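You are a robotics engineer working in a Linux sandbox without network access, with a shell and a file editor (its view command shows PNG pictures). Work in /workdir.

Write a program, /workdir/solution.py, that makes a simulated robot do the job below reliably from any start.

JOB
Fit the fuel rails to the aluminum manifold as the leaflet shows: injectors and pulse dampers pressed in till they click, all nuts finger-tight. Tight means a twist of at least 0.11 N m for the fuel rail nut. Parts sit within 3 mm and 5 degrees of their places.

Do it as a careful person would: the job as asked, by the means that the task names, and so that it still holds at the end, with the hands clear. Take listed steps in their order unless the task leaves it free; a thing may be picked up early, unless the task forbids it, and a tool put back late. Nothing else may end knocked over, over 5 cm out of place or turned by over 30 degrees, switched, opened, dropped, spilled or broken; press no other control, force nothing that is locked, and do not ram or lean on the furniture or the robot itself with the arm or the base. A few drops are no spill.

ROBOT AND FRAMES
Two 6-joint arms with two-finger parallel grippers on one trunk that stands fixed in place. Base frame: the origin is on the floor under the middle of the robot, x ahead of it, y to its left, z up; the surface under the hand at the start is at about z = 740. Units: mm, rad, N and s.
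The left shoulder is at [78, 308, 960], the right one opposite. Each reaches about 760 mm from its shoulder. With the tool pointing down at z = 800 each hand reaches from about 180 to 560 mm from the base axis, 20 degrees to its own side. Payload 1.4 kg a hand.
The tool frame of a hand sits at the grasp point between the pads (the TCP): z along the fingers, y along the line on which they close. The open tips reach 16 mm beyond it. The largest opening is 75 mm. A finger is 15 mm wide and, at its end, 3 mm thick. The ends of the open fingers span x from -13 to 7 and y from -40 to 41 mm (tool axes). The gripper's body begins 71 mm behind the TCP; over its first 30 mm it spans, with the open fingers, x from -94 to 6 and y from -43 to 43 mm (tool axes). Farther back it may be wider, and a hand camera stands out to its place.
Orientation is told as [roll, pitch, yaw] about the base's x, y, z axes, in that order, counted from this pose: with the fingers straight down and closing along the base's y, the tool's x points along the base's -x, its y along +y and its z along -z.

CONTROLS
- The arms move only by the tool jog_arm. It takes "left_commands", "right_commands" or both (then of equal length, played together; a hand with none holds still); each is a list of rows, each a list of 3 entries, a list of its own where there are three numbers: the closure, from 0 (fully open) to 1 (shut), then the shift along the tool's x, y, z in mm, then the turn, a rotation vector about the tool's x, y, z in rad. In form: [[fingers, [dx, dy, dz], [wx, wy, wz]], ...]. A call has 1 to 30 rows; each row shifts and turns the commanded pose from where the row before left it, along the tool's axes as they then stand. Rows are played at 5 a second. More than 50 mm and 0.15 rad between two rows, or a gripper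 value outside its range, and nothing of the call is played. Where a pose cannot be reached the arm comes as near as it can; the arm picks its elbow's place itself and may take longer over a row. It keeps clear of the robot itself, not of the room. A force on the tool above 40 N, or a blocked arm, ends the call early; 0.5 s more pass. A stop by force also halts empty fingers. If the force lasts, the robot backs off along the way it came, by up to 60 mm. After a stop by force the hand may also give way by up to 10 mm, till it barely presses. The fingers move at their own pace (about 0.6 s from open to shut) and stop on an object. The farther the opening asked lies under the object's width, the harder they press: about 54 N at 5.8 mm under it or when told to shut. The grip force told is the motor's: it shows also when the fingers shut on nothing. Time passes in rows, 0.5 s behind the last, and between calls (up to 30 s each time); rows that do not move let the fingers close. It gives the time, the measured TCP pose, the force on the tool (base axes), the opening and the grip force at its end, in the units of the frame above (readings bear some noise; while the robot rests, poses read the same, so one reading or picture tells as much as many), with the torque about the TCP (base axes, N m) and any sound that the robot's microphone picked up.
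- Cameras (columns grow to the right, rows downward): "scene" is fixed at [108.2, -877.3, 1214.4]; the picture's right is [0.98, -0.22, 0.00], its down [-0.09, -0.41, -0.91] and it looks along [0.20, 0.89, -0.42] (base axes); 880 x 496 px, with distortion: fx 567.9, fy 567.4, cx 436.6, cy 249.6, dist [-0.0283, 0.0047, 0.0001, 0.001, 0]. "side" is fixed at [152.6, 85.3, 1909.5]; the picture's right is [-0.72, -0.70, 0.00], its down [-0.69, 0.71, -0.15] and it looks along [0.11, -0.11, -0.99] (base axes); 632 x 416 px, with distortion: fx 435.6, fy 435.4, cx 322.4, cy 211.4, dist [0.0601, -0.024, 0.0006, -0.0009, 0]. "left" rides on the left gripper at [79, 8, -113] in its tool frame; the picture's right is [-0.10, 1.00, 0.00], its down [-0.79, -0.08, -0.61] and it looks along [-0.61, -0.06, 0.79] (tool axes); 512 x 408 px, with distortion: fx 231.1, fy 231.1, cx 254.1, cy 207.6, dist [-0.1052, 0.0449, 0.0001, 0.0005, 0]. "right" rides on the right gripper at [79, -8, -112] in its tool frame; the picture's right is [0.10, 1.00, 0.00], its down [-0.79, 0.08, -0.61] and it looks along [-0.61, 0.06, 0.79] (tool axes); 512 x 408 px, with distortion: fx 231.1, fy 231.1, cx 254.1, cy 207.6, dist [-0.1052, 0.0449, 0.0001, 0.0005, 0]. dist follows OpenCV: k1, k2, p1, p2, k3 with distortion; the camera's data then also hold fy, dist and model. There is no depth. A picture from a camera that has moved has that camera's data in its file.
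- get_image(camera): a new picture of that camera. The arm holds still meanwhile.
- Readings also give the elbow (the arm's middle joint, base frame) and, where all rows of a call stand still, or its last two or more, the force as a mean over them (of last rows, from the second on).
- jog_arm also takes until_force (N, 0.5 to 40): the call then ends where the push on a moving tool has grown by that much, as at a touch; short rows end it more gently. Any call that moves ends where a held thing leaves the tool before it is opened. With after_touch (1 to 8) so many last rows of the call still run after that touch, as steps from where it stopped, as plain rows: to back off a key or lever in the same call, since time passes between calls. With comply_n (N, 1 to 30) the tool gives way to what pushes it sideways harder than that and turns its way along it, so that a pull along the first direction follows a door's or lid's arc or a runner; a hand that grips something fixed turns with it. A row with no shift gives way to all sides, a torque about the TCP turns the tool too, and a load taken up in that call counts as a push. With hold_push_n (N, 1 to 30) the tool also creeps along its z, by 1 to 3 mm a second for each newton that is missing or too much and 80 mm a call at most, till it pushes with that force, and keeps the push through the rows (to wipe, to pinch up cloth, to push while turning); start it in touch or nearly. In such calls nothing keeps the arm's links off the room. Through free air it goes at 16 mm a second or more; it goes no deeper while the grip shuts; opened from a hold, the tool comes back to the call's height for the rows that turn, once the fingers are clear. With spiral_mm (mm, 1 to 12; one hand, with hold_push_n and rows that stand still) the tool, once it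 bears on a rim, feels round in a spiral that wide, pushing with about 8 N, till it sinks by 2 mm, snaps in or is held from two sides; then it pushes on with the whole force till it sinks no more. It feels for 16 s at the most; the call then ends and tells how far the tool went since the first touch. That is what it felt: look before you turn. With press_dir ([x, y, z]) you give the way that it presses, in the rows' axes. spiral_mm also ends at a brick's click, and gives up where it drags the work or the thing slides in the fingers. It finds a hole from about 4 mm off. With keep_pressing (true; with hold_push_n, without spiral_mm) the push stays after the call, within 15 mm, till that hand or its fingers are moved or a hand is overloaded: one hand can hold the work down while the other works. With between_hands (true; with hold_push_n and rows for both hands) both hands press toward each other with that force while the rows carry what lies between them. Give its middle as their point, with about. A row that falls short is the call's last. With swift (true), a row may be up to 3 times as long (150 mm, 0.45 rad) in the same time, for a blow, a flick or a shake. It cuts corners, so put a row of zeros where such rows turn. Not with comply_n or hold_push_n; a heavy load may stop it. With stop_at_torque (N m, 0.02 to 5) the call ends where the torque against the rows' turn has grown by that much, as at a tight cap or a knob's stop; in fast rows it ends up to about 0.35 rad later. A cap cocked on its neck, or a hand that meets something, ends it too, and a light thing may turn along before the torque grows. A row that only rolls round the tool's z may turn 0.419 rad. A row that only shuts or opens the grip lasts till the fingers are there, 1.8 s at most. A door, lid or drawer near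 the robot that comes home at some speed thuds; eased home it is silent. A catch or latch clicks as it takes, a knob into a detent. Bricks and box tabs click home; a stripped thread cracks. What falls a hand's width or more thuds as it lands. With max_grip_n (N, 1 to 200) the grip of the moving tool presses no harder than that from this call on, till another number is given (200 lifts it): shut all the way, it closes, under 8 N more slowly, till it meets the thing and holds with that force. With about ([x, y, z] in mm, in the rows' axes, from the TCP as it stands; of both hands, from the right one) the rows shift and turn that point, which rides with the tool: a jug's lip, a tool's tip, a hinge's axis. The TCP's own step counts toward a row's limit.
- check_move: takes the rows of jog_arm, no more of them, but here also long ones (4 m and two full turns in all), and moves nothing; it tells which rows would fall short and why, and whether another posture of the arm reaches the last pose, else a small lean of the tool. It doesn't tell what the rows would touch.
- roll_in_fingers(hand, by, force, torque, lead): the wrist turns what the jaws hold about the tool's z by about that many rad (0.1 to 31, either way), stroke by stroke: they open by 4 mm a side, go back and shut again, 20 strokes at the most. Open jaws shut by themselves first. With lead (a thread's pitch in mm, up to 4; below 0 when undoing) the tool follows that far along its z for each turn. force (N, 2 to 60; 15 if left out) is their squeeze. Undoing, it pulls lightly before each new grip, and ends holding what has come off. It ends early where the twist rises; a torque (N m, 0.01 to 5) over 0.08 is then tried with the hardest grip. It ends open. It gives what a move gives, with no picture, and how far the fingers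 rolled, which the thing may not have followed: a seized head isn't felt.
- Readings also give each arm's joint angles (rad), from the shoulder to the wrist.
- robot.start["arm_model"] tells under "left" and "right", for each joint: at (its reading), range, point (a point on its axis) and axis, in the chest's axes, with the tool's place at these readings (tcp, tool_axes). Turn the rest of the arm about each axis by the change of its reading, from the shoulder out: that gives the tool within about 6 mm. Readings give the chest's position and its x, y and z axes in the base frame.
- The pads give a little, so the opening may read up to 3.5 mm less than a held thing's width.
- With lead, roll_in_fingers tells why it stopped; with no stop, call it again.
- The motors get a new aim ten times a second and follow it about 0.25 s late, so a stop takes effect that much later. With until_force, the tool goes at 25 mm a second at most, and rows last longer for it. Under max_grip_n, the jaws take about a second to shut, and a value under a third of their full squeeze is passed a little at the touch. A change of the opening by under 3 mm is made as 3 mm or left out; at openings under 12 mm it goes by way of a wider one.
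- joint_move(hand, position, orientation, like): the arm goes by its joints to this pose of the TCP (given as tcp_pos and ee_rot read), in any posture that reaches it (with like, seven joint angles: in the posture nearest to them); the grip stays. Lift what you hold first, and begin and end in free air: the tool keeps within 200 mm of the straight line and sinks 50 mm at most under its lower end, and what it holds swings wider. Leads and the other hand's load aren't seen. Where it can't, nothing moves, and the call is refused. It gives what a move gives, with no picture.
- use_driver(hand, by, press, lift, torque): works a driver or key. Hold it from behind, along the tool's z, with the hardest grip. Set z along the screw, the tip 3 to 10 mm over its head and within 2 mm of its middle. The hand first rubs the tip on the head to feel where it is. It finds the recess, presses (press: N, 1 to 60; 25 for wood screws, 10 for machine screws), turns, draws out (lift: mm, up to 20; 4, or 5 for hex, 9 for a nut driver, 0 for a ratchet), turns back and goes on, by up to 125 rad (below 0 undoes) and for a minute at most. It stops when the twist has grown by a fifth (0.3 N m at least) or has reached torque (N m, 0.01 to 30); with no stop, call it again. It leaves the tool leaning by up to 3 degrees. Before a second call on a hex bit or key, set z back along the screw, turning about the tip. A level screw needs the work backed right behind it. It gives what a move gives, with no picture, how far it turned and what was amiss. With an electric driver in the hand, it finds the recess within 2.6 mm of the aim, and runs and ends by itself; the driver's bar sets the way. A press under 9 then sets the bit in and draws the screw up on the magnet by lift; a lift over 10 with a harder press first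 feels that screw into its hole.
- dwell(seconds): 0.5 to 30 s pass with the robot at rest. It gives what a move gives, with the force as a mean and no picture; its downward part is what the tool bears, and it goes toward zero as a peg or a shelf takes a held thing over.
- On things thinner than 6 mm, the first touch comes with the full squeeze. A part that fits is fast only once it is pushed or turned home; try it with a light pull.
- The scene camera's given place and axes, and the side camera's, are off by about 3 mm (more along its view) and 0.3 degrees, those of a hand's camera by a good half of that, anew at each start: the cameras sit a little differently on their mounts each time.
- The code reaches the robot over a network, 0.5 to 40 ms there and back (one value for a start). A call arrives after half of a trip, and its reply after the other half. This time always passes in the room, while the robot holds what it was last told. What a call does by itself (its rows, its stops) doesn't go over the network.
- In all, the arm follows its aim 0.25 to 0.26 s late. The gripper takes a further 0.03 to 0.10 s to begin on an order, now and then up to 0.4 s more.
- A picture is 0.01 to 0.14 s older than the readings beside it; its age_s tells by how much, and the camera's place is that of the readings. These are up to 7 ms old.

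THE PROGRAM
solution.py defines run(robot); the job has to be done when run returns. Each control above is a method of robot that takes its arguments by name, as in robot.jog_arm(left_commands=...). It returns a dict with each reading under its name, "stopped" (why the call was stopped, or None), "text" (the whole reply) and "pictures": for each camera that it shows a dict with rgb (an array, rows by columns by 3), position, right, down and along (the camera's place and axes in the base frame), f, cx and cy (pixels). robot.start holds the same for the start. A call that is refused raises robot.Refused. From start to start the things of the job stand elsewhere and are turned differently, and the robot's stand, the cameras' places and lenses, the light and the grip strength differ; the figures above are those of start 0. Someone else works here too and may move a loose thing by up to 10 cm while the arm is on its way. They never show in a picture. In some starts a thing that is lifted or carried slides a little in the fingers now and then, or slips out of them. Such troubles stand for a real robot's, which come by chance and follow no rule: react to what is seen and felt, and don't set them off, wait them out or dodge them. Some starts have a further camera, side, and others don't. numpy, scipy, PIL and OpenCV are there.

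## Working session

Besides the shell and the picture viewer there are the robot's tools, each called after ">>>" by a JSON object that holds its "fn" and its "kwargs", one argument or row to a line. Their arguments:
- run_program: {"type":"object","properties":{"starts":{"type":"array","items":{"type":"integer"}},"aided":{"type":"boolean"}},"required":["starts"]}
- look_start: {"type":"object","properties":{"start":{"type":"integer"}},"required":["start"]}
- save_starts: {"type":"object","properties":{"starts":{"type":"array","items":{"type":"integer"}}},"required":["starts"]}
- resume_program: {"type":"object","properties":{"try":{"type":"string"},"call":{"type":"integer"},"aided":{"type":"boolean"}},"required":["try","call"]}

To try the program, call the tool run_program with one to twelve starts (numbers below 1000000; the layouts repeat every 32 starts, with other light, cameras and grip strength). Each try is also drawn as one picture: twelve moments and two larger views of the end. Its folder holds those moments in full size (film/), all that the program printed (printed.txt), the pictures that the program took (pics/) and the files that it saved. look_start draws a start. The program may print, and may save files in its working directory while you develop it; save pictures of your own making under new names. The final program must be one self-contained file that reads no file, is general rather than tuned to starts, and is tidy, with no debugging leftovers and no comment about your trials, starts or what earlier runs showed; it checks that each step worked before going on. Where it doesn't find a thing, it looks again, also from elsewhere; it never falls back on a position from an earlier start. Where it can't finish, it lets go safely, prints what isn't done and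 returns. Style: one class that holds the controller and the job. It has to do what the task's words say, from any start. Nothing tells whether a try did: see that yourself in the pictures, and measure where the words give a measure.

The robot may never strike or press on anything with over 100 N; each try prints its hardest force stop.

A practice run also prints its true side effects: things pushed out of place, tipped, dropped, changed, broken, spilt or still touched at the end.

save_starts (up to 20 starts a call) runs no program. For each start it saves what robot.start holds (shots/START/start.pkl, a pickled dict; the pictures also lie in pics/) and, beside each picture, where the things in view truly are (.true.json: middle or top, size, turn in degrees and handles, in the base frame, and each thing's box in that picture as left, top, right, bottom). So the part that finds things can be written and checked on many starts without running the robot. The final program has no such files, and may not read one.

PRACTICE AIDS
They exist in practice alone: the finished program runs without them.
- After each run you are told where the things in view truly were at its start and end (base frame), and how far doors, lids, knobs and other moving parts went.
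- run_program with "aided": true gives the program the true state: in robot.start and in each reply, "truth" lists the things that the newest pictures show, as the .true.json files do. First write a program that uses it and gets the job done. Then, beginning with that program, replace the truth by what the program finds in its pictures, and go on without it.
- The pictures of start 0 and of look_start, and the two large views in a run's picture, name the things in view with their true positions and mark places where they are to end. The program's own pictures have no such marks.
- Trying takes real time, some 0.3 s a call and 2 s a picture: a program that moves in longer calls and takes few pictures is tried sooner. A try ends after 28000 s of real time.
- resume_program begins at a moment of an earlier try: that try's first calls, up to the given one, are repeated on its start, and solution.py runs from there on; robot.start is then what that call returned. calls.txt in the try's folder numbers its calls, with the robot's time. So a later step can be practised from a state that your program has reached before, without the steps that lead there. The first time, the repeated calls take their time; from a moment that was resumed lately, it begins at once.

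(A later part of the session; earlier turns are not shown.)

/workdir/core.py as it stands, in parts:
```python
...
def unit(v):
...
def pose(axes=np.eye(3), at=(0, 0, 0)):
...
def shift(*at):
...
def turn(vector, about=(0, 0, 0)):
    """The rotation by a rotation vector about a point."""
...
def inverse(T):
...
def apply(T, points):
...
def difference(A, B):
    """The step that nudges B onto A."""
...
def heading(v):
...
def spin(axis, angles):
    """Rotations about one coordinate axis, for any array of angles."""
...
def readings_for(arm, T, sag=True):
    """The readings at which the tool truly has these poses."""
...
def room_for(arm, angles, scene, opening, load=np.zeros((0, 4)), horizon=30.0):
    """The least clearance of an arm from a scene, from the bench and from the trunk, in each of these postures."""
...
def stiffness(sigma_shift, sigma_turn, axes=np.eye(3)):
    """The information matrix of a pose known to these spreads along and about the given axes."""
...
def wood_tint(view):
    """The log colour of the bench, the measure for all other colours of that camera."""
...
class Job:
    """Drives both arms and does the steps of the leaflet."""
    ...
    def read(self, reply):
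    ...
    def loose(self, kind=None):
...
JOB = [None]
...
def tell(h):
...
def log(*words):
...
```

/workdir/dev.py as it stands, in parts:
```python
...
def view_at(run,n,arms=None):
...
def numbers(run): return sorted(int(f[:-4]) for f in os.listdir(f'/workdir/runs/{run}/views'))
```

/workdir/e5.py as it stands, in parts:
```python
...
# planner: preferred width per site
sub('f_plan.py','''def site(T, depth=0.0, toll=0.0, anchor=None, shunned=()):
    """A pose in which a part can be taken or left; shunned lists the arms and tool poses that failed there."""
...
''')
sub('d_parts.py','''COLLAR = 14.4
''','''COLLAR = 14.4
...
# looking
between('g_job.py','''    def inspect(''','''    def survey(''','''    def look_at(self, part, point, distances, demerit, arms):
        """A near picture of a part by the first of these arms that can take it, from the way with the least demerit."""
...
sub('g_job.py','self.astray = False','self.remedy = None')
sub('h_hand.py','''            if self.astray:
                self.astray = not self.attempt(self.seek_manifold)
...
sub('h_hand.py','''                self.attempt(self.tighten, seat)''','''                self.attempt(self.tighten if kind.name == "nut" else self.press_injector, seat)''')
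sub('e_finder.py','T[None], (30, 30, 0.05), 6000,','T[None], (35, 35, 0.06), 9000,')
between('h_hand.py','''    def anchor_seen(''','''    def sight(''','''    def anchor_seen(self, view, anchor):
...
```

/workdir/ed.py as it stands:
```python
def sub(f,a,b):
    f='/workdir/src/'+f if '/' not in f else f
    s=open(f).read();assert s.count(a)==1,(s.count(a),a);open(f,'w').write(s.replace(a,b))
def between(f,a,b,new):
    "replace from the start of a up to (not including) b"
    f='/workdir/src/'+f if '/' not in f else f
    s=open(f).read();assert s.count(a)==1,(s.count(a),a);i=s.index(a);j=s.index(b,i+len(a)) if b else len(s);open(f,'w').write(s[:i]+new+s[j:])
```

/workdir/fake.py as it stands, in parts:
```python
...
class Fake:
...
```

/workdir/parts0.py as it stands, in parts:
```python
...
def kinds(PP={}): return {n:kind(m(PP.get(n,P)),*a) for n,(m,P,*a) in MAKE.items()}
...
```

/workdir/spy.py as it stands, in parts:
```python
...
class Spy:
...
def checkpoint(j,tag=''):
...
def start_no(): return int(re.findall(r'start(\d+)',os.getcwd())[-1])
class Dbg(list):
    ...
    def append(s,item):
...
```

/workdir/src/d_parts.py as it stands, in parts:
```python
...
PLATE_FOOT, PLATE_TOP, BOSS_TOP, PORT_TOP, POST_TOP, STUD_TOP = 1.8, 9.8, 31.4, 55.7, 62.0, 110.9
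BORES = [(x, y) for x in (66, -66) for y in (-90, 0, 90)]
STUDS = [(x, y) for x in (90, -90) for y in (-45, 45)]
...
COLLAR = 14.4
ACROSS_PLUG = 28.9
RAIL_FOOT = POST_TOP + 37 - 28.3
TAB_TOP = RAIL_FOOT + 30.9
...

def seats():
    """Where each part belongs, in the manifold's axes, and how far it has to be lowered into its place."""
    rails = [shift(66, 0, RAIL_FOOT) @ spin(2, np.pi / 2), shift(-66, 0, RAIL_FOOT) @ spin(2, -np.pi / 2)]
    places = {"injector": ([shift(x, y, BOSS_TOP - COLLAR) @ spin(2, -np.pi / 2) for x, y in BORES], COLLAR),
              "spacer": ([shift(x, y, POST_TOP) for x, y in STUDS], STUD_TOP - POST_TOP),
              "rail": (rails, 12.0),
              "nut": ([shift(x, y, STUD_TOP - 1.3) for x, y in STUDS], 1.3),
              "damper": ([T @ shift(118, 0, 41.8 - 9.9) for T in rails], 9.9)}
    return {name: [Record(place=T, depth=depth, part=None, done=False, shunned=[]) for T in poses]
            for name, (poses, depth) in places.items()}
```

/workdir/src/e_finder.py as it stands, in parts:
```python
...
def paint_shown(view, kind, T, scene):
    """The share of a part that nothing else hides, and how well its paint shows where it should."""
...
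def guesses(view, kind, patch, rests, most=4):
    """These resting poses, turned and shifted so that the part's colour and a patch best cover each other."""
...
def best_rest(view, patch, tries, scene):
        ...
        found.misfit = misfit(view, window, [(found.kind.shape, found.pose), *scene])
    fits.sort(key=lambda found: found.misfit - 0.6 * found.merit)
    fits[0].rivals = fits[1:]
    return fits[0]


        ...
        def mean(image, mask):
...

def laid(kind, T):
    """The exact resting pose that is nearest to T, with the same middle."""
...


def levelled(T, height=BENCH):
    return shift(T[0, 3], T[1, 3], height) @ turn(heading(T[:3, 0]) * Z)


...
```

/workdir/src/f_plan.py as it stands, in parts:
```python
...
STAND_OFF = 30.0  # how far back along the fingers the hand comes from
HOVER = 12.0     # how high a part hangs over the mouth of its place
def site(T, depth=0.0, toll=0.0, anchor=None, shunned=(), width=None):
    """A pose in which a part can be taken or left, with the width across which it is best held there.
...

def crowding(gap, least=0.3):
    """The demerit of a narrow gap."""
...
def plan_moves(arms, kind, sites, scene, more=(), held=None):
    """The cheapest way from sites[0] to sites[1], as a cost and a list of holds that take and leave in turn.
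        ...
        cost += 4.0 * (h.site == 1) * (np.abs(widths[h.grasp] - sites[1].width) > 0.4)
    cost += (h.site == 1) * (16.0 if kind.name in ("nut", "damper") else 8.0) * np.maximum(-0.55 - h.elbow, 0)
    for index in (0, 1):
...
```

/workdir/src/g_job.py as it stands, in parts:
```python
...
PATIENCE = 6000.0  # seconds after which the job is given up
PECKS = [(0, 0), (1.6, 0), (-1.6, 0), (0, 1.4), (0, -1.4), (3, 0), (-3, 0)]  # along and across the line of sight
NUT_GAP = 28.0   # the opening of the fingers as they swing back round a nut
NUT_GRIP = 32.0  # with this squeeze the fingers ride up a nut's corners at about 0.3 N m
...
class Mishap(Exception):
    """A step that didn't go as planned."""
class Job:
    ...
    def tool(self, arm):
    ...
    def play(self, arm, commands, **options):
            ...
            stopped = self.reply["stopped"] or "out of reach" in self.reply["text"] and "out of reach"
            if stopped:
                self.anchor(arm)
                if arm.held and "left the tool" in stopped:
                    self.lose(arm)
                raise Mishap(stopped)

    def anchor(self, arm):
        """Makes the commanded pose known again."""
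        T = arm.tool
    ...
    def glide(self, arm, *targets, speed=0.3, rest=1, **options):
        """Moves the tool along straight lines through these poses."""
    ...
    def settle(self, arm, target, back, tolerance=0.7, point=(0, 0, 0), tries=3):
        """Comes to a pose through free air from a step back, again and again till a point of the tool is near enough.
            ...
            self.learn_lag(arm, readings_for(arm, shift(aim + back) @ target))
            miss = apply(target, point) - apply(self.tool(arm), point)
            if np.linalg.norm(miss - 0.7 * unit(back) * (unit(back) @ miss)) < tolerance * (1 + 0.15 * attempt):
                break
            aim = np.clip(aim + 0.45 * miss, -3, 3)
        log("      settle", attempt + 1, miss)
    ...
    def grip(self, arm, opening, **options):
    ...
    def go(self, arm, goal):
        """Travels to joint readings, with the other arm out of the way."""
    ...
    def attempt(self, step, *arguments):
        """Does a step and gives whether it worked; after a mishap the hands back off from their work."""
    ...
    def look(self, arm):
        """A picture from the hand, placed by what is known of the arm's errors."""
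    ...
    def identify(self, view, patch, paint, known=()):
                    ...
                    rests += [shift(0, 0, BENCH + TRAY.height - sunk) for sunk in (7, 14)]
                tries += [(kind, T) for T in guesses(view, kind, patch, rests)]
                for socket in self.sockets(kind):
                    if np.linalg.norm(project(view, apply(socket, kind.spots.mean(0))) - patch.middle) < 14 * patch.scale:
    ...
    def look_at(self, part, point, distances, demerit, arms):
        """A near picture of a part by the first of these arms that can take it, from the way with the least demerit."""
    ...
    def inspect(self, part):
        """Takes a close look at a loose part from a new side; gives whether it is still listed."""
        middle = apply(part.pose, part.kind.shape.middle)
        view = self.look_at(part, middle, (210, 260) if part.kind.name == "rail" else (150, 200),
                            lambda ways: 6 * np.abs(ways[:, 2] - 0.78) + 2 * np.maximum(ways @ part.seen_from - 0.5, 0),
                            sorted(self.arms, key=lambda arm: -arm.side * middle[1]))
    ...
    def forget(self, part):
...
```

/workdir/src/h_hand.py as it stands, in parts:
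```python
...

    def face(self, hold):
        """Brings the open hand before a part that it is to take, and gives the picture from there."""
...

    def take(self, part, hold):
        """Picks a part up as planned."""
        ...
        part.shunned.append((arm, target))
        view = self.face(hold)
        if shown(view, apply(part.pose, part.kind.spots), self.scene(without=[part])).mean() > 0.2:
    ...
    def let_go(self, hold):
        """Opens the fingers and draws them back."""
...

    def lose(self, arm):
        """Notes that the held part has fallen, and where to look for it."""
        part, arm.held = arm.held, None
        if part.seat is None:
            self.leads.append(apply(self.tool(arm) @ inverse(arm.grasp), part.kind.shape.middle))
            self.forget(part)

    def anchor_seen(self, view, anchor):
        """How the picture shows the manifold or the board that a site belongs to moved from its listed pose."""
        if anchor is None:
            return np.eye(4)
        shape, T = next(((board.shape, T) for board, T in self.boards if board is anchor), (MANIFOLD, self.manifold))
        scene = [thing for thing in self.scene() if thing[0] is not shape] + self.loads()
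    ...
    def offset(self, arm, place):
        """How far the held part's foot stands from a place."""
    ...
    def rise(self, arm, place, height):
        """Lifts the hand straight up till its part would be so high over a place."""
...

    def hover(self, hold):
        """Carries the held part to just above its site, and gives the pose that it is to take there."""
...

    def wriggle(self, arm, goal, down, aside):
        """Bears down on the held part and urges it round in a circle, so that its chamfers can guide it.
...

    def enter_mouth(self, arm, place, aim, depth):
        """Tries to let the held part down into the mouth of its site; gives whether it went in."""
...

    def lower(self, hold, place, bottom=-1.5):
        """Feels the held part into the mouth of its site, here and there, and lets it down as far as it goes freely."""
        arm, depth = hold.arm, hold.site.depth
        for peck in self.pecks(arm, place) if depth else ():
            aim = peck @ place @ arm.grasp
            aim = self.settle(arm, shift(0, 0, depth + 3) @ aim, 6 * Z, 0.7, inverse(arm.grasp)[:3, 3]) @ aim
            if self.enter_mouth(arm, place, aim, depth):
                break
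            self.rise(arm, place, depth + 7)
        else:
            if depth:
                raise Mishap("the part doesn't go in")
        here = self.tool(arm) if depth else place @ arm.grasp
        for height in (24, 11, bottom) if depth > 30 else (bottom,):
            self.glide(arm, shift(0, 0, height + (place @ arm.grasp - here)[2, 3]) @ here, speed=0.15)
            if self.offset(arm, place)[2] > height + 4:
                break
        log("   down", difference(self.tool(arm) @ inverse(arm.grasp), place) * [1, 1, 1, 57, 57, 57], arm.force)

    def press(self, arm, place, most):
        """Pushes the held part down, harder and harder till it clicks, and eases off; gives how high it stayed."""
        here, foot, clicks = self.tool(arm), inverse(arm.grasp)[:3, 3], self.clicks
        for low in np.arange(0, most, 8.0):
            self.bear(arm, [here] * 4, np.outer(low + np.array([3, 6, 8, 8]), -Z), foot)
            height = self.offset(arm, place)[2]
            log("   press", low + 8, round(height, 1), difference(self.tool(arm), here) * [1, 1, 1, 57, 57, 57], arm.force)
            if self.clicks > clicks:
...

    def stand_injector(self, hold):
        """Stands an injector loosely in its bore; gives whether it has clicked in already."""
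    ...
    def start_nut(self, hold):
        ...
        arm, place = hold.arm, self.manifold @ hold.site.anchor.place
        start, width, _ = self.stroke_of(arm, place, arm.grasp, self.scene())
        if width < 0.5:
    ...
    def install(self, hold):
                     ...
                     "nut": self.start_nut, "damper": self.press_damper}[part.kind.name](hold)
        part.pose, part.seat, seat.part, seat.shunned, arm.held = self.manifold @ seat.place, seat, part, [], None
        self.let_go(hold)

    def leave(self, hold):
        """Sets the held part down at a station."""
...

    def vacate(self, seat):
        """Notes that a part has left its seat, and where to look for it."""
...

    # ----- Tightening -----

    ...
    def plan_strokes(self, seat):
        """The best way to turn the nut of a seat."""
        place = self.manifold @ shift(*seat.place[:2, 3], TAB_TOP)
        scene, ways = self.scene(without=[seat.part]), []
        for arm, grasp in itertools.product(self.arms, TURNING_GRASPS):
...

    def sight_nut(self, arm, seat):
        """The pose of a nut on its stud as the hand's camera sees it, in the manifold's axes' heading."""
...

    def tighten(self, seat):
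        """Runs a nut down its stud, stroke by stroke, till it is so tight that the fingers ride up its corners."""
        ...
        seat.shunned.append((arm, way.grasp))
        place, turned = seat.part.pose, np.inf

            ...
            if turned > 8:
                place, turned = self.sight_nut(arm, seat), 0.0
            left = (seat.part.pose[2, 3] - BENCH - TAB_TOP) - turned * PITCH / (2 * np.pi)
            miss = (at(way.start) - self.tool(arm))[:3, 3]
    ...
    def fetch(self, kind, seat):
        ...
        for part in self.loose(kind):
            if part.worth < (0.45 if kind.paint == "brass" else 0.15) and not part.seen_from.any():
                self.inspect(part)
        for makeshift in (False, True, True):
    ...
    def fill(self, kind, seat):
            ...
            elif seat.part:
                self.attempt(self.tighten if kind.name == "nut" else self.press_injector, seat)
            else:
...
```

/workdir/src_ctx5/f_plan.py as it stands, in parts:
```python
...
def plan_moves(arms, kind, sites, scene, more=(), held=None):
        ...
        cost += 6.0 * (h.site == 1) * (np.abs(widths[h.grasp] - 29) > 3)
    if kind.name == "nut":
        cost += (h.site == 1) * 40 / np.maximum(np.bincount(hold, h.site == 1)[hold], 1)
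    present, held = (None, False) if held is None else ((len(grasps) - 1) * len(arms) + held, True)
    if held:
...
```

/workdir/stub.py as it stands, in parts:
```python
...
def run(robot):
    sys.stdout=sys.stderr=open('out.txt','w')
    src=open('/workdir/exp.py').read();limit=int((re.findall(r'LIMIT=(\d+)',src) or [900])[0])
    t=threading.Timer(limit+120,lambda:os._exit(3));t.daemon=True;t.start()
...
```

```bash
cd /workdir; cp -r src src_ctx8; cat > e1.py <<'E'
from ed import *
# ---- parts
between('d_parts.py','def seats():',None,'''def seats():
    """Where each part belongs, in the manifold's axes, how deep that place is, and at what heights it may stand there."""
    rails = [shift(66, 0, RAIL_FOOT) @ spin(2, np.pi / 2), shift(-66, 0, RAIL_FOOT) @ spin(2, -np.pi / 2)]
    places = {"injector": ([shift(x, y, BOSS_TOP - COLLAR) @ spin(2, -np.pi / 2) for x, y in BORES], COLLAR, [2]),
              "spacer": ([shift(x, y, POST_TOP) for x, y in STUDS], STUD_TOP - POST_TOP, [0, 5, 12, 20, 28, 36]),
              "rail": (rails, 12.0, [0, 4, 8, 12]),
              "nut": ([shift(x, y, TAB_TOP) for x, y in STUDS], STUD_TOP - TAB_TOP, [0, 2.7, 5.3, 8]),
              "damper": ([T @ shift(118, 0, 41.8 - 9.9) for T in rails], 9.9, [0, 3, 6])}
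    return {name: [Record(place=T, depth=depth, heights=heights, part=None, done=False, shunned=[]) for T in poses]
            for name, (poses, depth, heights) in places.items()}
''')
# ---- finder
sub('e_finder.py','''    fits.sort(key=lambda found: found.misfit - 0.6 * found.merit)
''','''        up = found.pose[2, 2]
        found.misfit += (found.kind.paint == "brass") * (0.05 if up < -0.8 else 0.02 if up < 0.8 else 0.0)
    fits.sort(key=lambda found: found.misfit - 0.6 * found.merit)
''')
between('e_finder.py','def laid(kind, T):','def levelled','')
# ---- plan
sub('f_plan.py','''def crowding(gap''','''def likeliest(sight, touches, reach, doubt):
    """The level shift at which a hole most likely is, after it wasn't found within reach of these touches.

    A picture tells least along its line of sight, and shows a held part a little too near.
    """
    ahead = unit(sight * [1, 1, 0])
    along, across = np.mgrid[-7:7:0.2, -5:5:0.2].reshape(2, -1)
    spots = np.outer(along, ahead) + np.outer(across, np.cross(Z, ahead))
    belief = (6 * doubt ** 2 + ((along + 0.6) / (0.8 + sight @ ahead)) ** 2 + (across / 0.8) ** 2) ** -4
    for touch in touches:
        belief *= 1 - 0.8 * np.exp(-((spots - touch) ** 2).sum(1) / reach ** 2)
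    return spots[belief.argmax()]


def crowding(gap''')
# ---- job
sub('g_job.py','''PECKS = [(0, 0), (1.6, 0), (-1.6, 0), (0, 1.4), (0, -1.4), (3, 0), (-3, 0)]  # along and across the line of sight
''','')
sub('g_job.py','''            if stopped:
                self.anchor(arm)
                if arm.held and "left the tool" in stopped:
                    self.lose(arm)
                raise Mishap(stopped)
''','''            if stopped:
                self.anchor(arm)
            if arm.held and (arm.opening < 3 or stopped and "left the tool" in stopped):
                self.lose(arm)
                raise Mishap("the part has left the fingers")
            if stopped:
                raise Mishap(stopped)
''')
sub('g_job.py','''            miss = apply(target, point) - apply(self.tool(arm), point)
''','''            miss = apply(target, point) - apply(self.tool(arm), point)
            if np.linalg.norm(miss) > 25:
                raise Mishap("the hand is held back")
''')
sub('g_job.py','''                tries += [(kind, T) for T in guesses(view, kind, patch, rests)]
''','''                for group, most in [([rest], 2) for rest in rests] if paint == "brass" else [(rests, 4)]:
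                    tries += [(kind, T @ spin(2, yaw)) for T in guesses(view, kind, patch, group, most)
                              for yaw in ((0, 0.35, 0.7) if kind.name == "nut" and abs(T[2, 2]) > 0.9 else (0,))]
''')
sub('g_job.py','''        middle = apply(part.pose, part.kind.shape.middle)
        view = self.look_at(part, middle, (210, 260) if part.kind.name == "rail" else (150, 200),
                            lambda ways: 6 * np.abs(ways[:, 2] - 0.78) +''','''        middle, steep = apply(part.pose, part.kind.shape.middle), 0.45 if part.kind.paint == "brass" else 0.78
        view = self.look_at(part, middle, (210, 260) if part.kind.name == "rail" else (150, 200),
                            lambda ways: 6 * np.abs(ways[:, 2] - steep) +''')
# ---- hand
f='h_hand.py'
between(f,'    def face(self, hold):','    def take(self','''    def face(self, part, hold):
        """Brings the hand before a part that it is to take, as far open as there is room for; gives the picture from there."""
        arm, scene = hold.arm, self.scene(without=[part])
        angles = readings_for(arm, hold.pose @ hold.grasp @ np.array([shift(0, 0, -back) for back in (0, 15, STAND_OFF)]))
        plays = [play for play in (18, 15, 12, hold.play) if hold.play <= play <= max(WIDEST - hold.width, hold.play)]
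        rooms = [room_for(arm, angles, scene, hold.width + play, horizon=4).min() for play in plays]
        hold.play = next(play for play, room in zip(plays, rooms) if not room < rooms[-1] - 0.2)
        arm.closure = max(1 - (hold.width + hold.play) / WIDEST, 0.0)
        self.go(arm, angles[-1])
        return self.look(arm)

    def close_on(self, part, hold, target):
        """Comes in to the target and shuts the fingers on the part."""
        arm, way = hold.arm, target[:3, 2]
        arm.way_out = lambda: self.let_go(hold)
        self.glide(arm, self.settle(arm, target @ shift(0, 0, 7 - STAND_OFF), -7 * way, 1.5) @ target, speed=0.25)
        if np.linalg.norm((inverse(target) @ self.tool(arm))[:3, 3] * [1, 0.7, 0.5]) > 1.2:
            self.settle(arm, target, -8 * way, 1.1, tries=2)
        miss, part.worth = (inverse(target) @ self.tool(arm))[:3, 3], 0.1
        if miss[2] < -6:
            log("   blocked", miss)
            raise Mishap("the fingers don't get round the part")
        self.grip(arm, 0, max_grip_n=200)
        log("   shut", round(arm.opening, 1), round(hold.width, 1), round(hold.play), miss)
        if not -5 < arm.opening - hold.width < 2.5:
            raise Mishap("the fingers didn't meet the part as they should")
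        arm.held, arm.grasp, part.worth = part, hold.grasp @ shift(miss[0], 0, miss[2]), 0.5

''')
sub(f,'view = self.face(hold)','view = self.face(part, hold)')
between(f,'    def lose(self, arm):','    def anchor_seen','''    def lose(self, arm):
        """Notes that a part has left the fingers: it may be in the seat under it, else it has to be looked for."""
        part, arm.held = arm.held, None
        part.pose = self.tool(arm) @ inverse(arm.grasp)
        for seat in self.seats[part.kind.name]:
            if not (part.seat or seat.part) and np.hypot(*(self.manifold @ seat.place - part.pose)[:2, 3]) < 15:
                self.occupy(seat, part)
        if not part.seat:
            self.leads.append(apply(part.pose, part.kind.shape.middle))
            self.forget(part)

''')
between(f,'    def hover(self, hold):','    def wriggle','''    def withdraw(self, hold, place):
        """Lifts the held part off its site after a mishap; one that sticks there is let go."""
        arm, depth = hold.arm, hold.site.depth
        for _ in range(2):
            if arm.held and self.attempt(self.rise, arm, place, depth + HOVER) and self.offset(arm, place)[2] > depth + 3:
                return
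        if arm.held:
            self.lose(arm)
        self.let_go(hold)

    def hover(self, hold):
        """Carries the held part to just above its site, and gives the pose that it is to take there."""
        arm = hold.arm
        self.go(arm, readings_for(arm, shift(0, 0, hold.site.depth + HOVER) @ hold.pose @ arm.grasp))
        place = self.sight(hold)
        arm.way_out = lambda: self.withdraw(hold, place)
        return place

    def seek(self, hold, place, low, is_in, reach, tries):
        """Sets the held part on the mouth of its site, each time where that most likely is, till it is found in.

        It is let down to the height low. Reach is how near it has to come.
        """
        arm, depth, touches, errors = hold.arm, hold.site.depth, [], [0 * Z]
        sight = unit((place - place @ arm.grasp @ arm.mount)[:3, 3])
        for _ in range(tries):
            step = likeliest(sight, touches, reach, 0.6 + 0.4 * arm.tries) - np.clip(np.mean(errors, axis=0), -3, 3)
            aim = shift(step) @ place @ arm.grasp
            aim = self.settle(arm, shift(0, 0, depth + 3) @ aim, 6 * Z, 0.7, inverse(arm.grasp)[:3, 3]) @ aim
            for _ in range(2):
                self.glide(arm, shift(0, 0, low) @ aim, speed=0.1)
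                if self.offset(arm, place)[2] < depth + 2:
                    break
            touches.append(self.offset(arm, place) * [1, 1, 0])
            errors.append(touches[-1] - step)
            A = np.array([unit(sight * [1, 1, 0]), np.cross(Z, unit(sight * [1, 1, 0])), Z])
            log("   peck", len(touches), round(sight[2], 2), A @ step, A @ self.offset(arm, place) - depth * Z, arm.force)
            if is_in(aim):
                log("   IN", arm.held.kind.name, len(touches), A @ self.offset(arm, place) - depth * Z)
                return
            self.rise(arm, place, depth + 7)
        raise Mishap("the part doesn't go into its place")

''')
between(f,'    def enter_mouth(self','    def press(self','''    def lower(self, hold, place, bottom=-1.5):
        """Feels the held part into the mouth of its site and lets it down as far as it goes freely."""
        arm, depth = hold.arm, hold.site.depth
        inside = depth - (6.5 if arm.held.kind.name == "rail" else 3.5 if arm.held.kind.name == "damper" else 5)

        def is_in(aim):
            if inside - 0.5 < self.offset(arm, place)[2] < depth - 1.5:
                self.glide(arm, shift(0, 0, inside - 6.5) @ aim, speed=0.1)
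                log("      deeper", self.offset(arm, place) - depth * Z, arm.force)
            for aside in (2.5, 4.0) if arm.held.kind.name != "injector" else ():
                if self.offset(arm, place)[2] > inside - 0.5 and np.hypot(*self.offset(arm, place)[:2]) < 4:
                    self.wriggle(arm, shift(0, 0, depth - 3) @ aim, 5, aside)
                    log("      wriggle", self.offset(arm, place) - depth * Z, arm.force)
            off = self.offset(arm, place)
            return off[2] < inside and np.hypot(*off[:2]) < 6

        if depth:
            self.seek(hold, place, inside - 3, is_in, 1.6, 8)
        here = self.tool(arm) if depth else place @ arm.grasp
        for height in (24, 11, bottom) if depth > 30 else (bottom,):
            self.glide(arm, shift(0, 0, height + (place @ arm.grasp - here)[2, 3]) @ here, speed=0.15)
            if self.offset(arm, place)[2] > height + 4:
                break
        log("   down", difference(self.tool(arm) @ inverse(arm.grasp), place) * [1, 1, 1, 57, 57, 57], arm.force)

''')
between(f,'    def stand_injector(self','    def leave(self','''    def push_rail_down(self, arm, place):
        """Presses the cups of the held rail onto the injectors."""
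        for allowed in (-0.5, 1.5, 3.0):
            if self.press(arm, place, 16) < allowed:
                return
            self.wriggle(arm, self.tool(arm), 9, 4)
            log("      wriggle", self.offset(arm, place), arm.force)
        raise Mishap("the rail doesn't sit on the injectors")

    def screw(self, arm, angle):
        """Turns the held nut clockwise about its axis, bearing down on it."""
        here = self.tool(arm)
        centre = apply(here @ inverse(arm.grasp), 0 * Z)
        self.glide(arm, *[turn(-yaw * Z, centre) @ here for yaw in np.linspace(0, angle, 8)[1:]], speed=0.6, push=4.0)

    def start_nut(self, hold):
        """Sets a nut on the tip of its stud and turns it till the thread has caught it."""
        arm, place, depth = hold.arm, self.manifold @ hold.site.anchor.place, hold.site.depth
        start, width, _ = self.stroke_of(arm, place @ shift(0, 0, depth - 1), arm.grasp, self.scene())
        log("RANGE", np.degrees([start, width]))
        if width < 0.5:
            raise Mishap("the nut can't be turned in this grasp")

        def is_in(aim):
            self.screw(arm, 0.5)
            return self.holds_fast(arm)

        hold.pose = place @ spin(2, start)
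        self.seek(hold, self.hover(hold), depth - 4.3, is_in, 1.0, 14)
        if width > 0.9:
            self.screw(arm, width - 0.7)

    def install(self, hold):
        """Puts the held part into its seat. An injector is only stood there, a nut only started."""
        arm, part, seat, clicks = hold.arm, hold.arm.held, hold.site.anchor, self.clicks
        seat.shunned.append((arm, hold.pose @ arm.grasp))
        if part.kind.name == "nut":
            self.start_nut(hold)
        else:
            place = self.hover(hold)
            self.lower(hold, place, 2.0 if part.kind.name == "injector" else -1.5)
            if part.kind.name == "spacer" and self.offset(arm, place)[2] > seat.depth - 12:
                raise Mishap("the spacer doesn't go down")
            if part.kind.name == "rail":
                self.push_rail_down(arm, place)
            if part.kind.name == "damper" and self.clicks == clicks:
                self.click_in(arm, place)
            seat.done = part.kind.name == "damper" or part.kind.name == "injector" and self.clicks > clicks
        arm.held = None
        self.occupy(seat, part)
        self.let_go(hold)

''')
between(f,'    def vacate(self','    # ----- Tightening','''    def occupy(self, seat, part):
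        part.pose, part.seat, seat.part, seat.shunned = self.manifold @ seat.place @ shift(0, 0, seat.heights[0]), seat, part, []

    def vacate(self, seat):
        """Notes that a part has left its seat, and where to look for it."""
        self.forget(seat.part)
        self.leads.append(seat.part.pose[:3, 3])
        seat.part, seat.shunned = None, []

    # ----- Checking and pressing home -----

    def sight_seated(self, seat, view):
        """Finds how the part of a seat stands, and gives how the picture shows the manifold moved."""
        part, kind, move = seat.part, seat.part.kind, self.anchor_seen(view, seat)
        place, scene = move @ self.manifold @ seat.place, self.scene(without=[part])
        tilt, twist = 0.01 if kind.name == "nut" else 0.04, 0.6 * (kind.name == "injector")
        prior = stiffness([0.8, 0.8, 1.5 if twist else 3], [tilt, tilt, 0.01 + twist / 2])
        found = max((fit([view], kind.pinched, place @ shift(0, 0, height) @ spin(2, yaw), prior, scene, (5, 4, 3, 2, 2), most=400)
                     for height in seat.heights for yaw in np.unique(np.linspace(-twist, twist, 7))), key=lambda found: found.score)
        share, painted = paint_shown(view, kind, found.pose, scene)
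        off = inverse(place) @ found.pose
        log("   seated", kind.name, np.array([found.score, share, painted]), difference(found.pose, place) * [1, 1, 1, 57, 57, 57])
        DEBUG.append((view, Record(shape=kind.pinched, name=kind.name), found))
        if share > 0.1 and painted * (0.3 + found.score) < 0.2:
            self.vacate(seat)
            raise Mishap(f"the {kind.name} isn't in its place")
        part.pose = (self.manifold @ seat.place @ shift(0, 0, np.clip(off[2, 3], seat.heights[0], seat.heights[-1]))
                     @ spin(2, heading(off[:3, 0]) * bool(twist)))
        return move

    def finish(self, seat):
        """Looks at a part that was put into its seat, and presses it home unless it is there."""
        part, place, name = seat.part, self.manifold @ seat.place, seat.part.kind.name

        def demerit(ways):
            if name == "injector":
                return 5 * np.abs(ways @ self.manifold[:3, 0]) + 2 * (1 - ways[:, 2])
            return 6 * np.abs(ways[:, 2] - 0.6)

        view = self.look_at(part, apply(place, (6, 0, 45) if name == "injector" else part.kind.shape.middle),
                            (200, 250) if name == "rail" else (140, 190), demerit,
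                            sorted(self.arms, key=lambda arm: np.linalg.norm(arm.tool[:3, 3] - place[:3, 3])))
        if not view:
            raise Mishap(f"the {name} can't be seen in its place")
        self.sight_seated(seat, view)
        if not (name == "spacer" or name == "rail" and (part.pose - place)[2, 3] < 2.5):
            self.press_home(seat)
        seat.done, part.pose = True, place

    def press_home(self, seat):
        """Takes a part that stands loosely in its seat anew, turns it the right way and presses it in."""
        part, kind, place = seat.part, seat.part.kind, self.manifold @ seat.place
        sites = [site(part.pose), site(place, anchor=seat, shunned=seat.shunned, width=ACROSS_PLUG * (kind.name == "injector"))]
        holds = plan_moves(self.arms, kind, sites, self.scene(without=[part]))[1]
        if not holds:
            part.seat, seat.part = None, None
            raise Mishap(f"the {kind.name} can't be pressed as it stands")
        hold, arm = holds[0], holds[0].arm
        log("PRESS", tell(hold))
        seat.shunned.append((arm, holds[1].pose @ hold.grasp))
        move = self.anchor_seen(self.face(part, hold), seat)
        self.close_on(part, hold, move @ hold.pose @ hold.grasp)
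        for _ in range(3 * (kind.name == "injector")):
            here = self.tool(arm)
            error = heading((inverse(move @ place) @ here @ inverse(arm.grasp))[:3, 0])
            log("   yaw", np.degrees(error).round(1))
            if abs(error) > 0.012:
                self.glide(arm, *[turn(-share * error * Z, apply(here @ inverse(arm.grasp), 0 * Z)) @ here for share in (0.5, 1)])
        (self.push_rail_down if kind.name == "rail" else self.click_in)(arm, move @ place)
        seat.done, arm.held = True, None
        self.let_go(hold)

''')
between(f,'    def sight_nut(self','    def tighten(self','')
sub(f,'place = self.manifold @ shift(*seat.place[:2, 3], TAB_TOP)\n','place = self.manifold @ seat.place\n')
sub(f,'place, turned = seat.part.pose, np.inf','place, turned = self.manifold @ seat.place @ shift(0, 0, seat.heights[-1]), np.inf')
sub(f,'place, turned = self.sight_nut(arm, seat), 0.0','place, turned = self.sight_seated(seat, self.look(arm)) @ seat.part.pose, 0.0')
sub(f,'        self.sight_nut(arm, seat)\n','        self.sight_seated(seat, self.look(arm))\n')
sub(f,'self.tighten if kind.name == "nut" else self.press_injector','self.tighten if kind.name == "nut" else self.finish')
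sub(f,'''            if part.worth < (0.45 if kind.paint == "brass" else 0.15) and not part.seen_from.any():
''','''            if part.worth < {"damper": np.inf, "nut": 0.45}.get(kind.name, 0.15) and not part.seen_from.any():
''')
E
PYTHONPATH=/workdir python3 e1.py && python3 -c "import spy" && grep -n "PECKS\|sight_nut\|press_injector\|laid(" src/*.py; grep -n "arm.opening" src/*.py | cut -c1-140
```

```text
src/g_job.py:67:                arm.opening = reply[arm.name + "_gripper_width"]
src/g_job.py:91:            if arm.held and (arm.opening < 3 or stopped and "left the tool" in stopped):
src/g_job.py:205:        return hand_scene(chain[6], arm.opening) + [(shape, chain[k]) for k, shape in LINK_SHAPES]
src/g_job.py:213:        return room_for(arm, angles, scene, max(arm.opening, WIDEST * (1 - arm.closure)), load)
src/g_job.py:314:        view.opening = arm.opening
src/g_job.py:317:                    hand_scene(self.tool(arm), arm.opening) + self.shapes_of(self.other(arm))]
src/g_job.py:382:        tips = body([solid("robot", apply(T, s.corners)) for shape, T in hand_scene(np.eye(4), arm.opening)[1:]
src/h_hand.py:41:            more = [Record(tools=[arm.grasp], widths=[arm.opening], demerits=[0.0], plays=[min(PLAY, WIDEST - arm.opening)]
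src/h_hand.py:116:        log("   shut", round(arm.opening, 1), round(hold.width, 1), round(hold.play), miss)
src/h_hand.py:117:        if not -5 < arm.opening - hold.width < 2.5:
src/h_hand.py:510:            if not 10 < arm.opening < 15.8:
src/h_hand.py:512:            openings, drop = [arm.opening], min(way.width * PITCH / (2 * np.pi), max(left, 0))
src/h_hand.py:517:                openings.append(arm.opening)
src/h_hand.py:518:                if left <= 1.3 and arm.opening > min(openings) + 0.55:
```

```bash
cd /workdir; cat > e2.py <<'E'
from ed import *
sub('d_parts.py','''([shift(x, y, TAB_TOP) for x, y in STUDS], STUD_TOP - TAB_TOP, [0, 2.7, 5.3, 8])''','''([shift(x, y, TAB_TOP + 8) for x, y in STUDS], STUD_TOP - TAB_TOP - 8, [-8, -5.3, -2.7, 0])''')
f='h_hand.py'
sub(f,'self.stroke_of(arm, place @ shift(0, 0, depth - 1), arm.grasp','self.stroke_of(arm, place, arm.grasp')
sub(f,'''place = self.manifold @ seat.place
        scene, ways''','''place = self.manifold @ seat.place @ shift(0, 0, seat.heights[0])
        scene, ways''')
sub(f,'place, turned = self.manifold @ seat.place @ shift(0, 0, seat.heights[-1]), np.inf','place, turned = self.manifold @ seat.place, np.inf')
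sub(f,'self.manifold @ seat.place @ shift(0, 0, seat.heights[0]), seat, part, []','self.manifold @ seat.place, seat, part, []')
E
PYTHONPATH=/workdir python3 e2.py; python3 -c "
import pickle;T=pickle.load(open('truth.pkl','rb'));print(T[5][0])"
cat > exp.py <<'E'
from spy import *
LIMIT=3100
FAR=(9,14,4,5,27,0)
class J(Job):
    def attempt(s,*a):
        r=Job.attempt(s,*a);s.bad=getattr(s,'bad',0)+(not r)
        if s.bad>16: raise KeyboardInterrupt
        return r
    def sight_seated(s,seat,view):
        p=(s.manifold@seat.place)[:3,3]
        for t in s.robot.truth or []:
            if seat.part.kind.name in t['name'] and ('nut' in t['name'])==(seat.part.kind.name=='nut') and np.hypot(*(np.array(t['centre'][:2])-p[:2]))<25: log('   TRUE',t['name'],t['centre'],t['foot_top_z'],t['yaw'],t['tilt'])
        return Job.sight_seated(s,seat,view)
    def plan(s,part,seat,arm=None,makeshift=False):
        c,h=Job.plan(s,part,seat,arm,makeshift)
        return c+(30 if part.kind.name=='damper' and not arm and part.pose[2,2]>.8 and not getattr(part,'mine',0) else 0),h
    def take(s,part,hold): part.mine=1;Job.take(s,part,hold)
    def assemble(s):
        s.get_bearings();checkpoint(s,'bearings');k=int(start_no() not in FAR)
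        for name,row in s.seats.items():
            n=len(row)//2
            for seat in row[k*n:k*n+n]: s.fill(s.kinds[name],seat)
            checkpoint(s,name)
def run(robot):
    j=J(Spy(robot));core.JOB[0]=j;core.DEBUG=Dbg()
    try: j.run()
    except Exception: traceback.print_exc()
    log('END',round(time.time()-core.T0),'s real',round(time.process_time()),'s cpu')
E
cat fake.py | head -50; cmp stub.py solution.py
```

```text
{'name': 'rail spacer', 'centre': [689.0, -125.0, 758.0], 'size': [15.0, 15.0, 37.0], 'yaw': 161.0, 'tilt': 0, 'foot_top_z': [740.0, 777.0]}
"kinematic stand-in for the robot: no pictures, checks row limits"
from dev import *
class Fake:
    class Refused(Exception): pass
    def __init__(s,n):
        s.start=pickle.load(open(f'/workdir/shots/{n}/start.pkl','rb'));s.r={k:v for k,v in s.start.items() if k!='pictures'};s.rows=0
        s.T={h:pose(Rotation.from_euler('xyz',s.r[h+'_ee_rot']).as_matrix(),s.r[h+'_tcp_pos'])@FINGERS_DOWN for h in SIDES}
    def jog_arm(s,**k):
        for h in SIDES:
            for g,d,w in k.get(h+'_commands',[]):
                assert np.linalg.norm(d)<=50 and np.linalg.norm(w)<=.15
                s.T[h]=s.T[h]@shift(d)@turn(w);s.r['clock']+=.2;s.r[h+'_gripper_width']=75*(1-g)
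            s.r[h+'_tcp_pos']=s.T[h][:3,3];s.r[h+'_ee_rot']=Rotation.from_matrix((s.T[h]@FINGERS_DOWN)[:3,:3]).as_euler('xyz')
        s.r['clock']+=.5;s.r['stopped']=None;s.r['text']='';return dict(s.r)
```

```bash
cd /workdir; cat > t15.py <<'E'
"smoke test of the whole flow on the kinematic stand-in, with blind vision"
from t7 import *
from fake import Fake
n=int(sys.argv[1]);j=world(n);F=Fake(n)
for p in j.parts: p.seen_from=0*Z
for name,spots in(('damper',[(300,-420),(330,-480)]),('nut',[(380,-450),(260,-380),(420,-500),(300,330)])):
    k=j.kinds[name]
    for xy in spots[len(j.loose(k)):]: j.parts.append(Record(kind=k,pose=shift(*xy,740),seat=None,shunned=[],merit=1,worth=1,seen_from=0*Z))
V=view_at('034_start0',numbers('034_start0')[30],j.arms);V.wood=wood_tint(V)
class R:
    start=F.start;Refused=F.Refused;calls=0
    def jog_arm(s,**k):
        s.calls+=1;r=F.jog_arm(**k)
        for a in j.arms:
            if a.closure==1: r[a.name+'_gripper_width']=j.w
        if j.snap: r['text']='heard: snap';j.snap=0
        return r
j.robot=R();j.snap=0;j.w=12.5;j.read(F.start)
for a in j.arms: a.command=a.tool;a.friction=a.friction*.01
class J(Job):
    def look(s,arm): return V
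    def confirm(s,p,v): return np.eye(4)
    def measure_grasp(s,*a): return True
    def anchor_seen(s,*a): return np.eye(4)
    def notice(s,v):
        for p in s.parts: p.worth=1
    def close_on(s,p,h,t): s.w=h.width;Job.close_on(s,p,h,t)
    def press(s,*a): s.snap=s.arms[0].held is None or 1;Job.press(s,*a);return -1
    def holds_fast(s,a): Job.holds_fast(s,a);s.k=getattr(s,'k',0)+1;return s.k%3==0
    def sight_seated(s,seat,v):
        p=seat.part
        try: Job.sight_seated(s,seat,v)
        except Mishap: s.leads=[];s.parts.append(p);seat.part=p
        p.pose=s.manifold@seat.place@shift(0,0,seat.heights[0]+3*(p.kind.name=='rail'));return np.eye(4)
    def tighten(s,seat):
        s.w=12.5;s.attempt(Job.tighten,s,seat);seat.done=True
    def get_bearings(s): pass
j.__class__=J;j.remedy=None;core.keep=lambda v:0
for name,row in j.seats.items():
    for seat in row[:len(row)//2]: j.fill(j.kinds[name],seat)
E
time python3 t15.py 1 > /tmp/o.txt 2>&1; grep -v "settle\|press \|stroke\|yaw" /tmp/o.txt | cut -c1-150 | tail -70
```

```text
Traceback (most recent call last):
  File "/workdir/t15.py", line 18, in <module>
    j.robot=R();j.snap=0;j.w=12.5;j.read(F.start)
                                  ~~~~~~^^^^^^^^^
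  File "/workdir/core.py", line 1253, in read
    self.clicks += any(word in reply["text"].partition("heard:")[2] for word in ("snap", "click"))
    ^^^^^^^^^^^
AttributeError: 'Job' object has no attribute 'clicks'
real	0m2.133s
user	0m2.575s
sys	0m0.096s
```

```bash
cd /workdir; sed -i "s/j.robot=R();j.snap=0;/j.robot=R();j.clicks=0;j.leads=[];j.trouble=None;j.snap=0;/; s/^for a in j.arms: a.command=a.tool;/for a in j.arms: a.command=a.tool;a.way_out=None;a.tries=0;a.held=None;/" t15.py; time python3 t15.py 1 > /tmp/o.txt 2>&1; grep -v "settle\|press \|stroke\|yaw" /tmp/o.txt | cut -c1-150 | tail -60
```

```text
 359 #207    IN rail 2 [ -1.74   2.52 -10.21]
 360 #208    down [-4.3  -2.69 -4.1  -0.42  1.02  0.32] [-0.9  0.7  0.4]
 367 #213    seated rail [0.02 0.33 0.  ] [ 0.01  0.    8.18  0.07  0.03 -0.  ]
 367 #213 PRESS r@[466 -50] t0 l21 w16.5
 377 #221    shut 16.5 16.5 18 [1.87 6.11 2.8 ]
 381 #225 DONE rail
 381 #225 PLAN nut [5.03 5.03 5.03 5.03] r@[ 333 -324] t0 l0 w14.2 | r@seat[490 -95] t0 l0 w14.2
 391 #230    shut 14.2 14.2 18 [ 0.57 -0.35  0.16]
 392 #231 PLAN 1.7 r@seat[490 -95] t0 l0 w14.2
 392 #231 RANGE [140.  35.]
 405 #237    peck 1 -0.85 [-0.6  0.   0. ] [ 1.77 -1.4  -4.45] [-0.9  0.7  0.4]
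 410 #240    pull 33.464354001702645
 419 #245    peck 2 -0.85 [-1.79  0.7   0.  ] [ 0.11 -0.39 -4.56] [-0.9  0.7  0.4]
 424 #248    pull 34.19730260220217
 433 #253    peck 3 -0.85 [-2.62  0.83  0.  ] [-0.66 -0.15 -4.5 ] [-0.9  0.7  0.4]
 438 #256    pull 34.7379438587202
 438 #256    IN nut 3 [  2.62   1.62 -15.08]
 441 #258 STROKES right [475. 180. -12.]
 443 #259    seated nut [0.   0.07 0.  ] [ 0.  0. -8.  0.  0.  0.]
 525 #306    seated nut [0.   0.07 0.  ] [ 0.  0. -8.  0.  0.  0.]
 607 #354    seated nut [0.   0.07 0.  ] [ 0.  0. -8.  0.  0.  0.]
 689 #402    seated nut [0.   0.07 0.  ] [ 0.  0. -8.  0.  0.  0.]
 772 #450    seated nut [0.   0.07 0.  ] [ 0.  0. -8.  0.  0.  0.]
 854 #498    seated nut [0.   0.07 0.  ] [ 0.  0. -8.  0.  0.  0.]
 936 #546    seated nut [0.   0.07 0.  ] [ 0.  0. -8.  0.  0.  0.]
1018 #594    seated nut [0.   0.07 0.  ] [ 0.  0. -8.  0.  0.  0.]
1048 #612    seated nut [0.   0.07 0.  ] [ 0.  0. -8.  0.  0.  0.]
1048 #612 MISHAP tighten the nut isn't tight
1048 #612 DONE nut
1048 #612 PLAN nut [5.17 5.17 5.21] r@[ 474 -325] t0 l45 w14.2 | r@seat[490  -5] t0 l45 w14.2
1057 #618    shut 14.2 14.2 18 [0.37 0.47 0.59]
1058 #619 PLAN 1.5 r@seat[490  -5] t0 l45 w14.2
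1058 #619 RANGE [455. 120.]
1066 #623    peck 1 -0.27 [-0.6  0.   0. ] [-2.5  -0.6  -4.58] [-0.9  0.7  0.4]
1073 #626    pull 48.02481321815253
1082 #630    peck 2 -0.27 [0.35 0.3  0.  ] [-1.58 -0.63 -4.43] [-0.9  0.7  0.4]
1089 #633    pull 48.473834003016236
1097 #637    peck 3 -0.27 [1.07 0.51 0.  ] [-0.84 -0.38 -4.33] [-0.9  0.7  0.4]
1104 #640    pull 48.84164576978446
1104 #640    IN nut 3 [-5.42 10.05 -7.88]
1112 #643 STROKES left [385. 120. -24.]
1121 #645    seated nut [0. 0. 0.] [ 0.  0. -8.  0.  0.  0.]
1201 #693    seated nut [0. 0. 0.] [ 0.  0. -8.  0.  0.  0.]
1280 #741    seated nut [0. 0. 0.] [ 0.  0. -8.  0.  0.  0.]
1359 #789    seated nut [0. 0. 0.] [ 0.  0. -8.  0.  0.  0.]
1438 #837    seated nut [0. 0. 0.] [ 0.  0. -8.  0.  0.  0.]
1517 #885    seated nut [0. 0. 0.] [ 0.  0. -8.  0.  0.  0.]
1597 #933    seated nut [0. 0. 0.] [ 0.  0. -8.  0.  0.  0.]
1676 #981    seated nut [0. 0. 0.] [ 0.  0. -8.  0.  0.  0.]
1755 #1029    seated nut [0. 0. 0.] [ 0.  0. -8.  0.  0.  0.]
1777 #1043    seated nut [0. 0. 0.] [ 0.  0. -8.  0.  0.  0.]
1777 #1043 MISHAP tighten the nut isn't tight
1777 #1043 DONE nut
1788 #1046 PLAN damper [3.92] r@[ 330 -480] t0 l33 w30.3 | r@seat[466  68] t0 l33 w30.3
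1801 #1052    shut 30.4 30.4 18 [-0.08  0.34  0.38]
1802 #1053 PLAN 1.5 r@seat[466  68] t0 l33 w30.3
1811 #1058    peck 1 -0.49 [-0.6 -0.   0. ] [-1.22 -5.34 -6.21] [-0.9  0.7  0.4]
1811 #1058    IN damper 1 [-1.22 -5.34 -6.21]
1813 #1059    down [ 3.19 -5.37 -3.97 -0.36  0.18 -0.42] [-0.9  0.7  0.4]
1818 #1063 DONE damper
real	0m47.702s
user	1m21.534s
sys	0m2.054s
```

```bash
cd /workdir; cat > e3.py <<'E'
from ed import *
sub('f_plan.py','''    cost += (h.site == 1) * (16.0 if''','''    if kind.name == "nut":
        cost += (h.site == 1) * 16 / np.bincount(hold, h.site == 1)[hold].clip(1)
    cost += (h.site == 1) * (16.0 if''')
sub('/workdir/exp.py','''        r=Job.attempt(s,*a);s.bad''','''        try: r=Job.attempt(s,*a)
        except Exception: traceback.print_exc();r=False;s.bad=getattr(s,'bad',0)+3
        s.bad''')
E
PYTHONPATH=/workdir python3 e3.py; timeout 200 python3 t15.py 9 > /tmp/o.txt 2>&1; grep "PLAN\|RANGE\|Error\|MISH" /tmp/o.txt | cut -c1-170 | tail -12
```

```text
 372 #215 PLAN nut [ 7.97  7.97  7.97 14.57] l@[ 449 -154] t0 l57 w15.7 | l@seat[640   5] t0 l57 w15.7
 386 #224 PLAN 3.8 l@seat[640   5] t0 l57 w15.7
 386 #224 RANGE [355.  60.]
1170 #711 MISHAP tighten the nut isn't tight
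1170 #711 PLAN nut [ 7.69  7.46 13.27] l@[ 445 -192] t0 l45 w14.2 | l@seat[640  95] t0 l45 w14.2
1183 #720 PLAN 3.8 l@seat[640  95] t0 l45 w14.2
1183 #720 RANGE [370.  60.]
2118 #1346 MISHAP tighten the nut isn't tight
2128 #1349 PLAN damper [9.85 9.85] r@[ 330 -480] t0 l33 w30.3 | r@[260 -15] t0 l33 w30.3 | l@[260 -15] t0 l33 w30.3 | l@seat[616 168] t0 l33 w30.3
2146 #1359 PLAN 7.5 r@[260 -15] t0 l33 w30.3 | l@[260 -15] t0 l33 w30.3 | l@seat[616 168] t0 l33 w30.3
2155 #1363 PLAN damper [9.85 3.92] l@[260 -15] t0 l33 w30.3 | l@seat[616 168] t0 l33 w30.3
2179 #1374 PLAN 1.5 l@seat[616 168] t0 l33 w30.3
```

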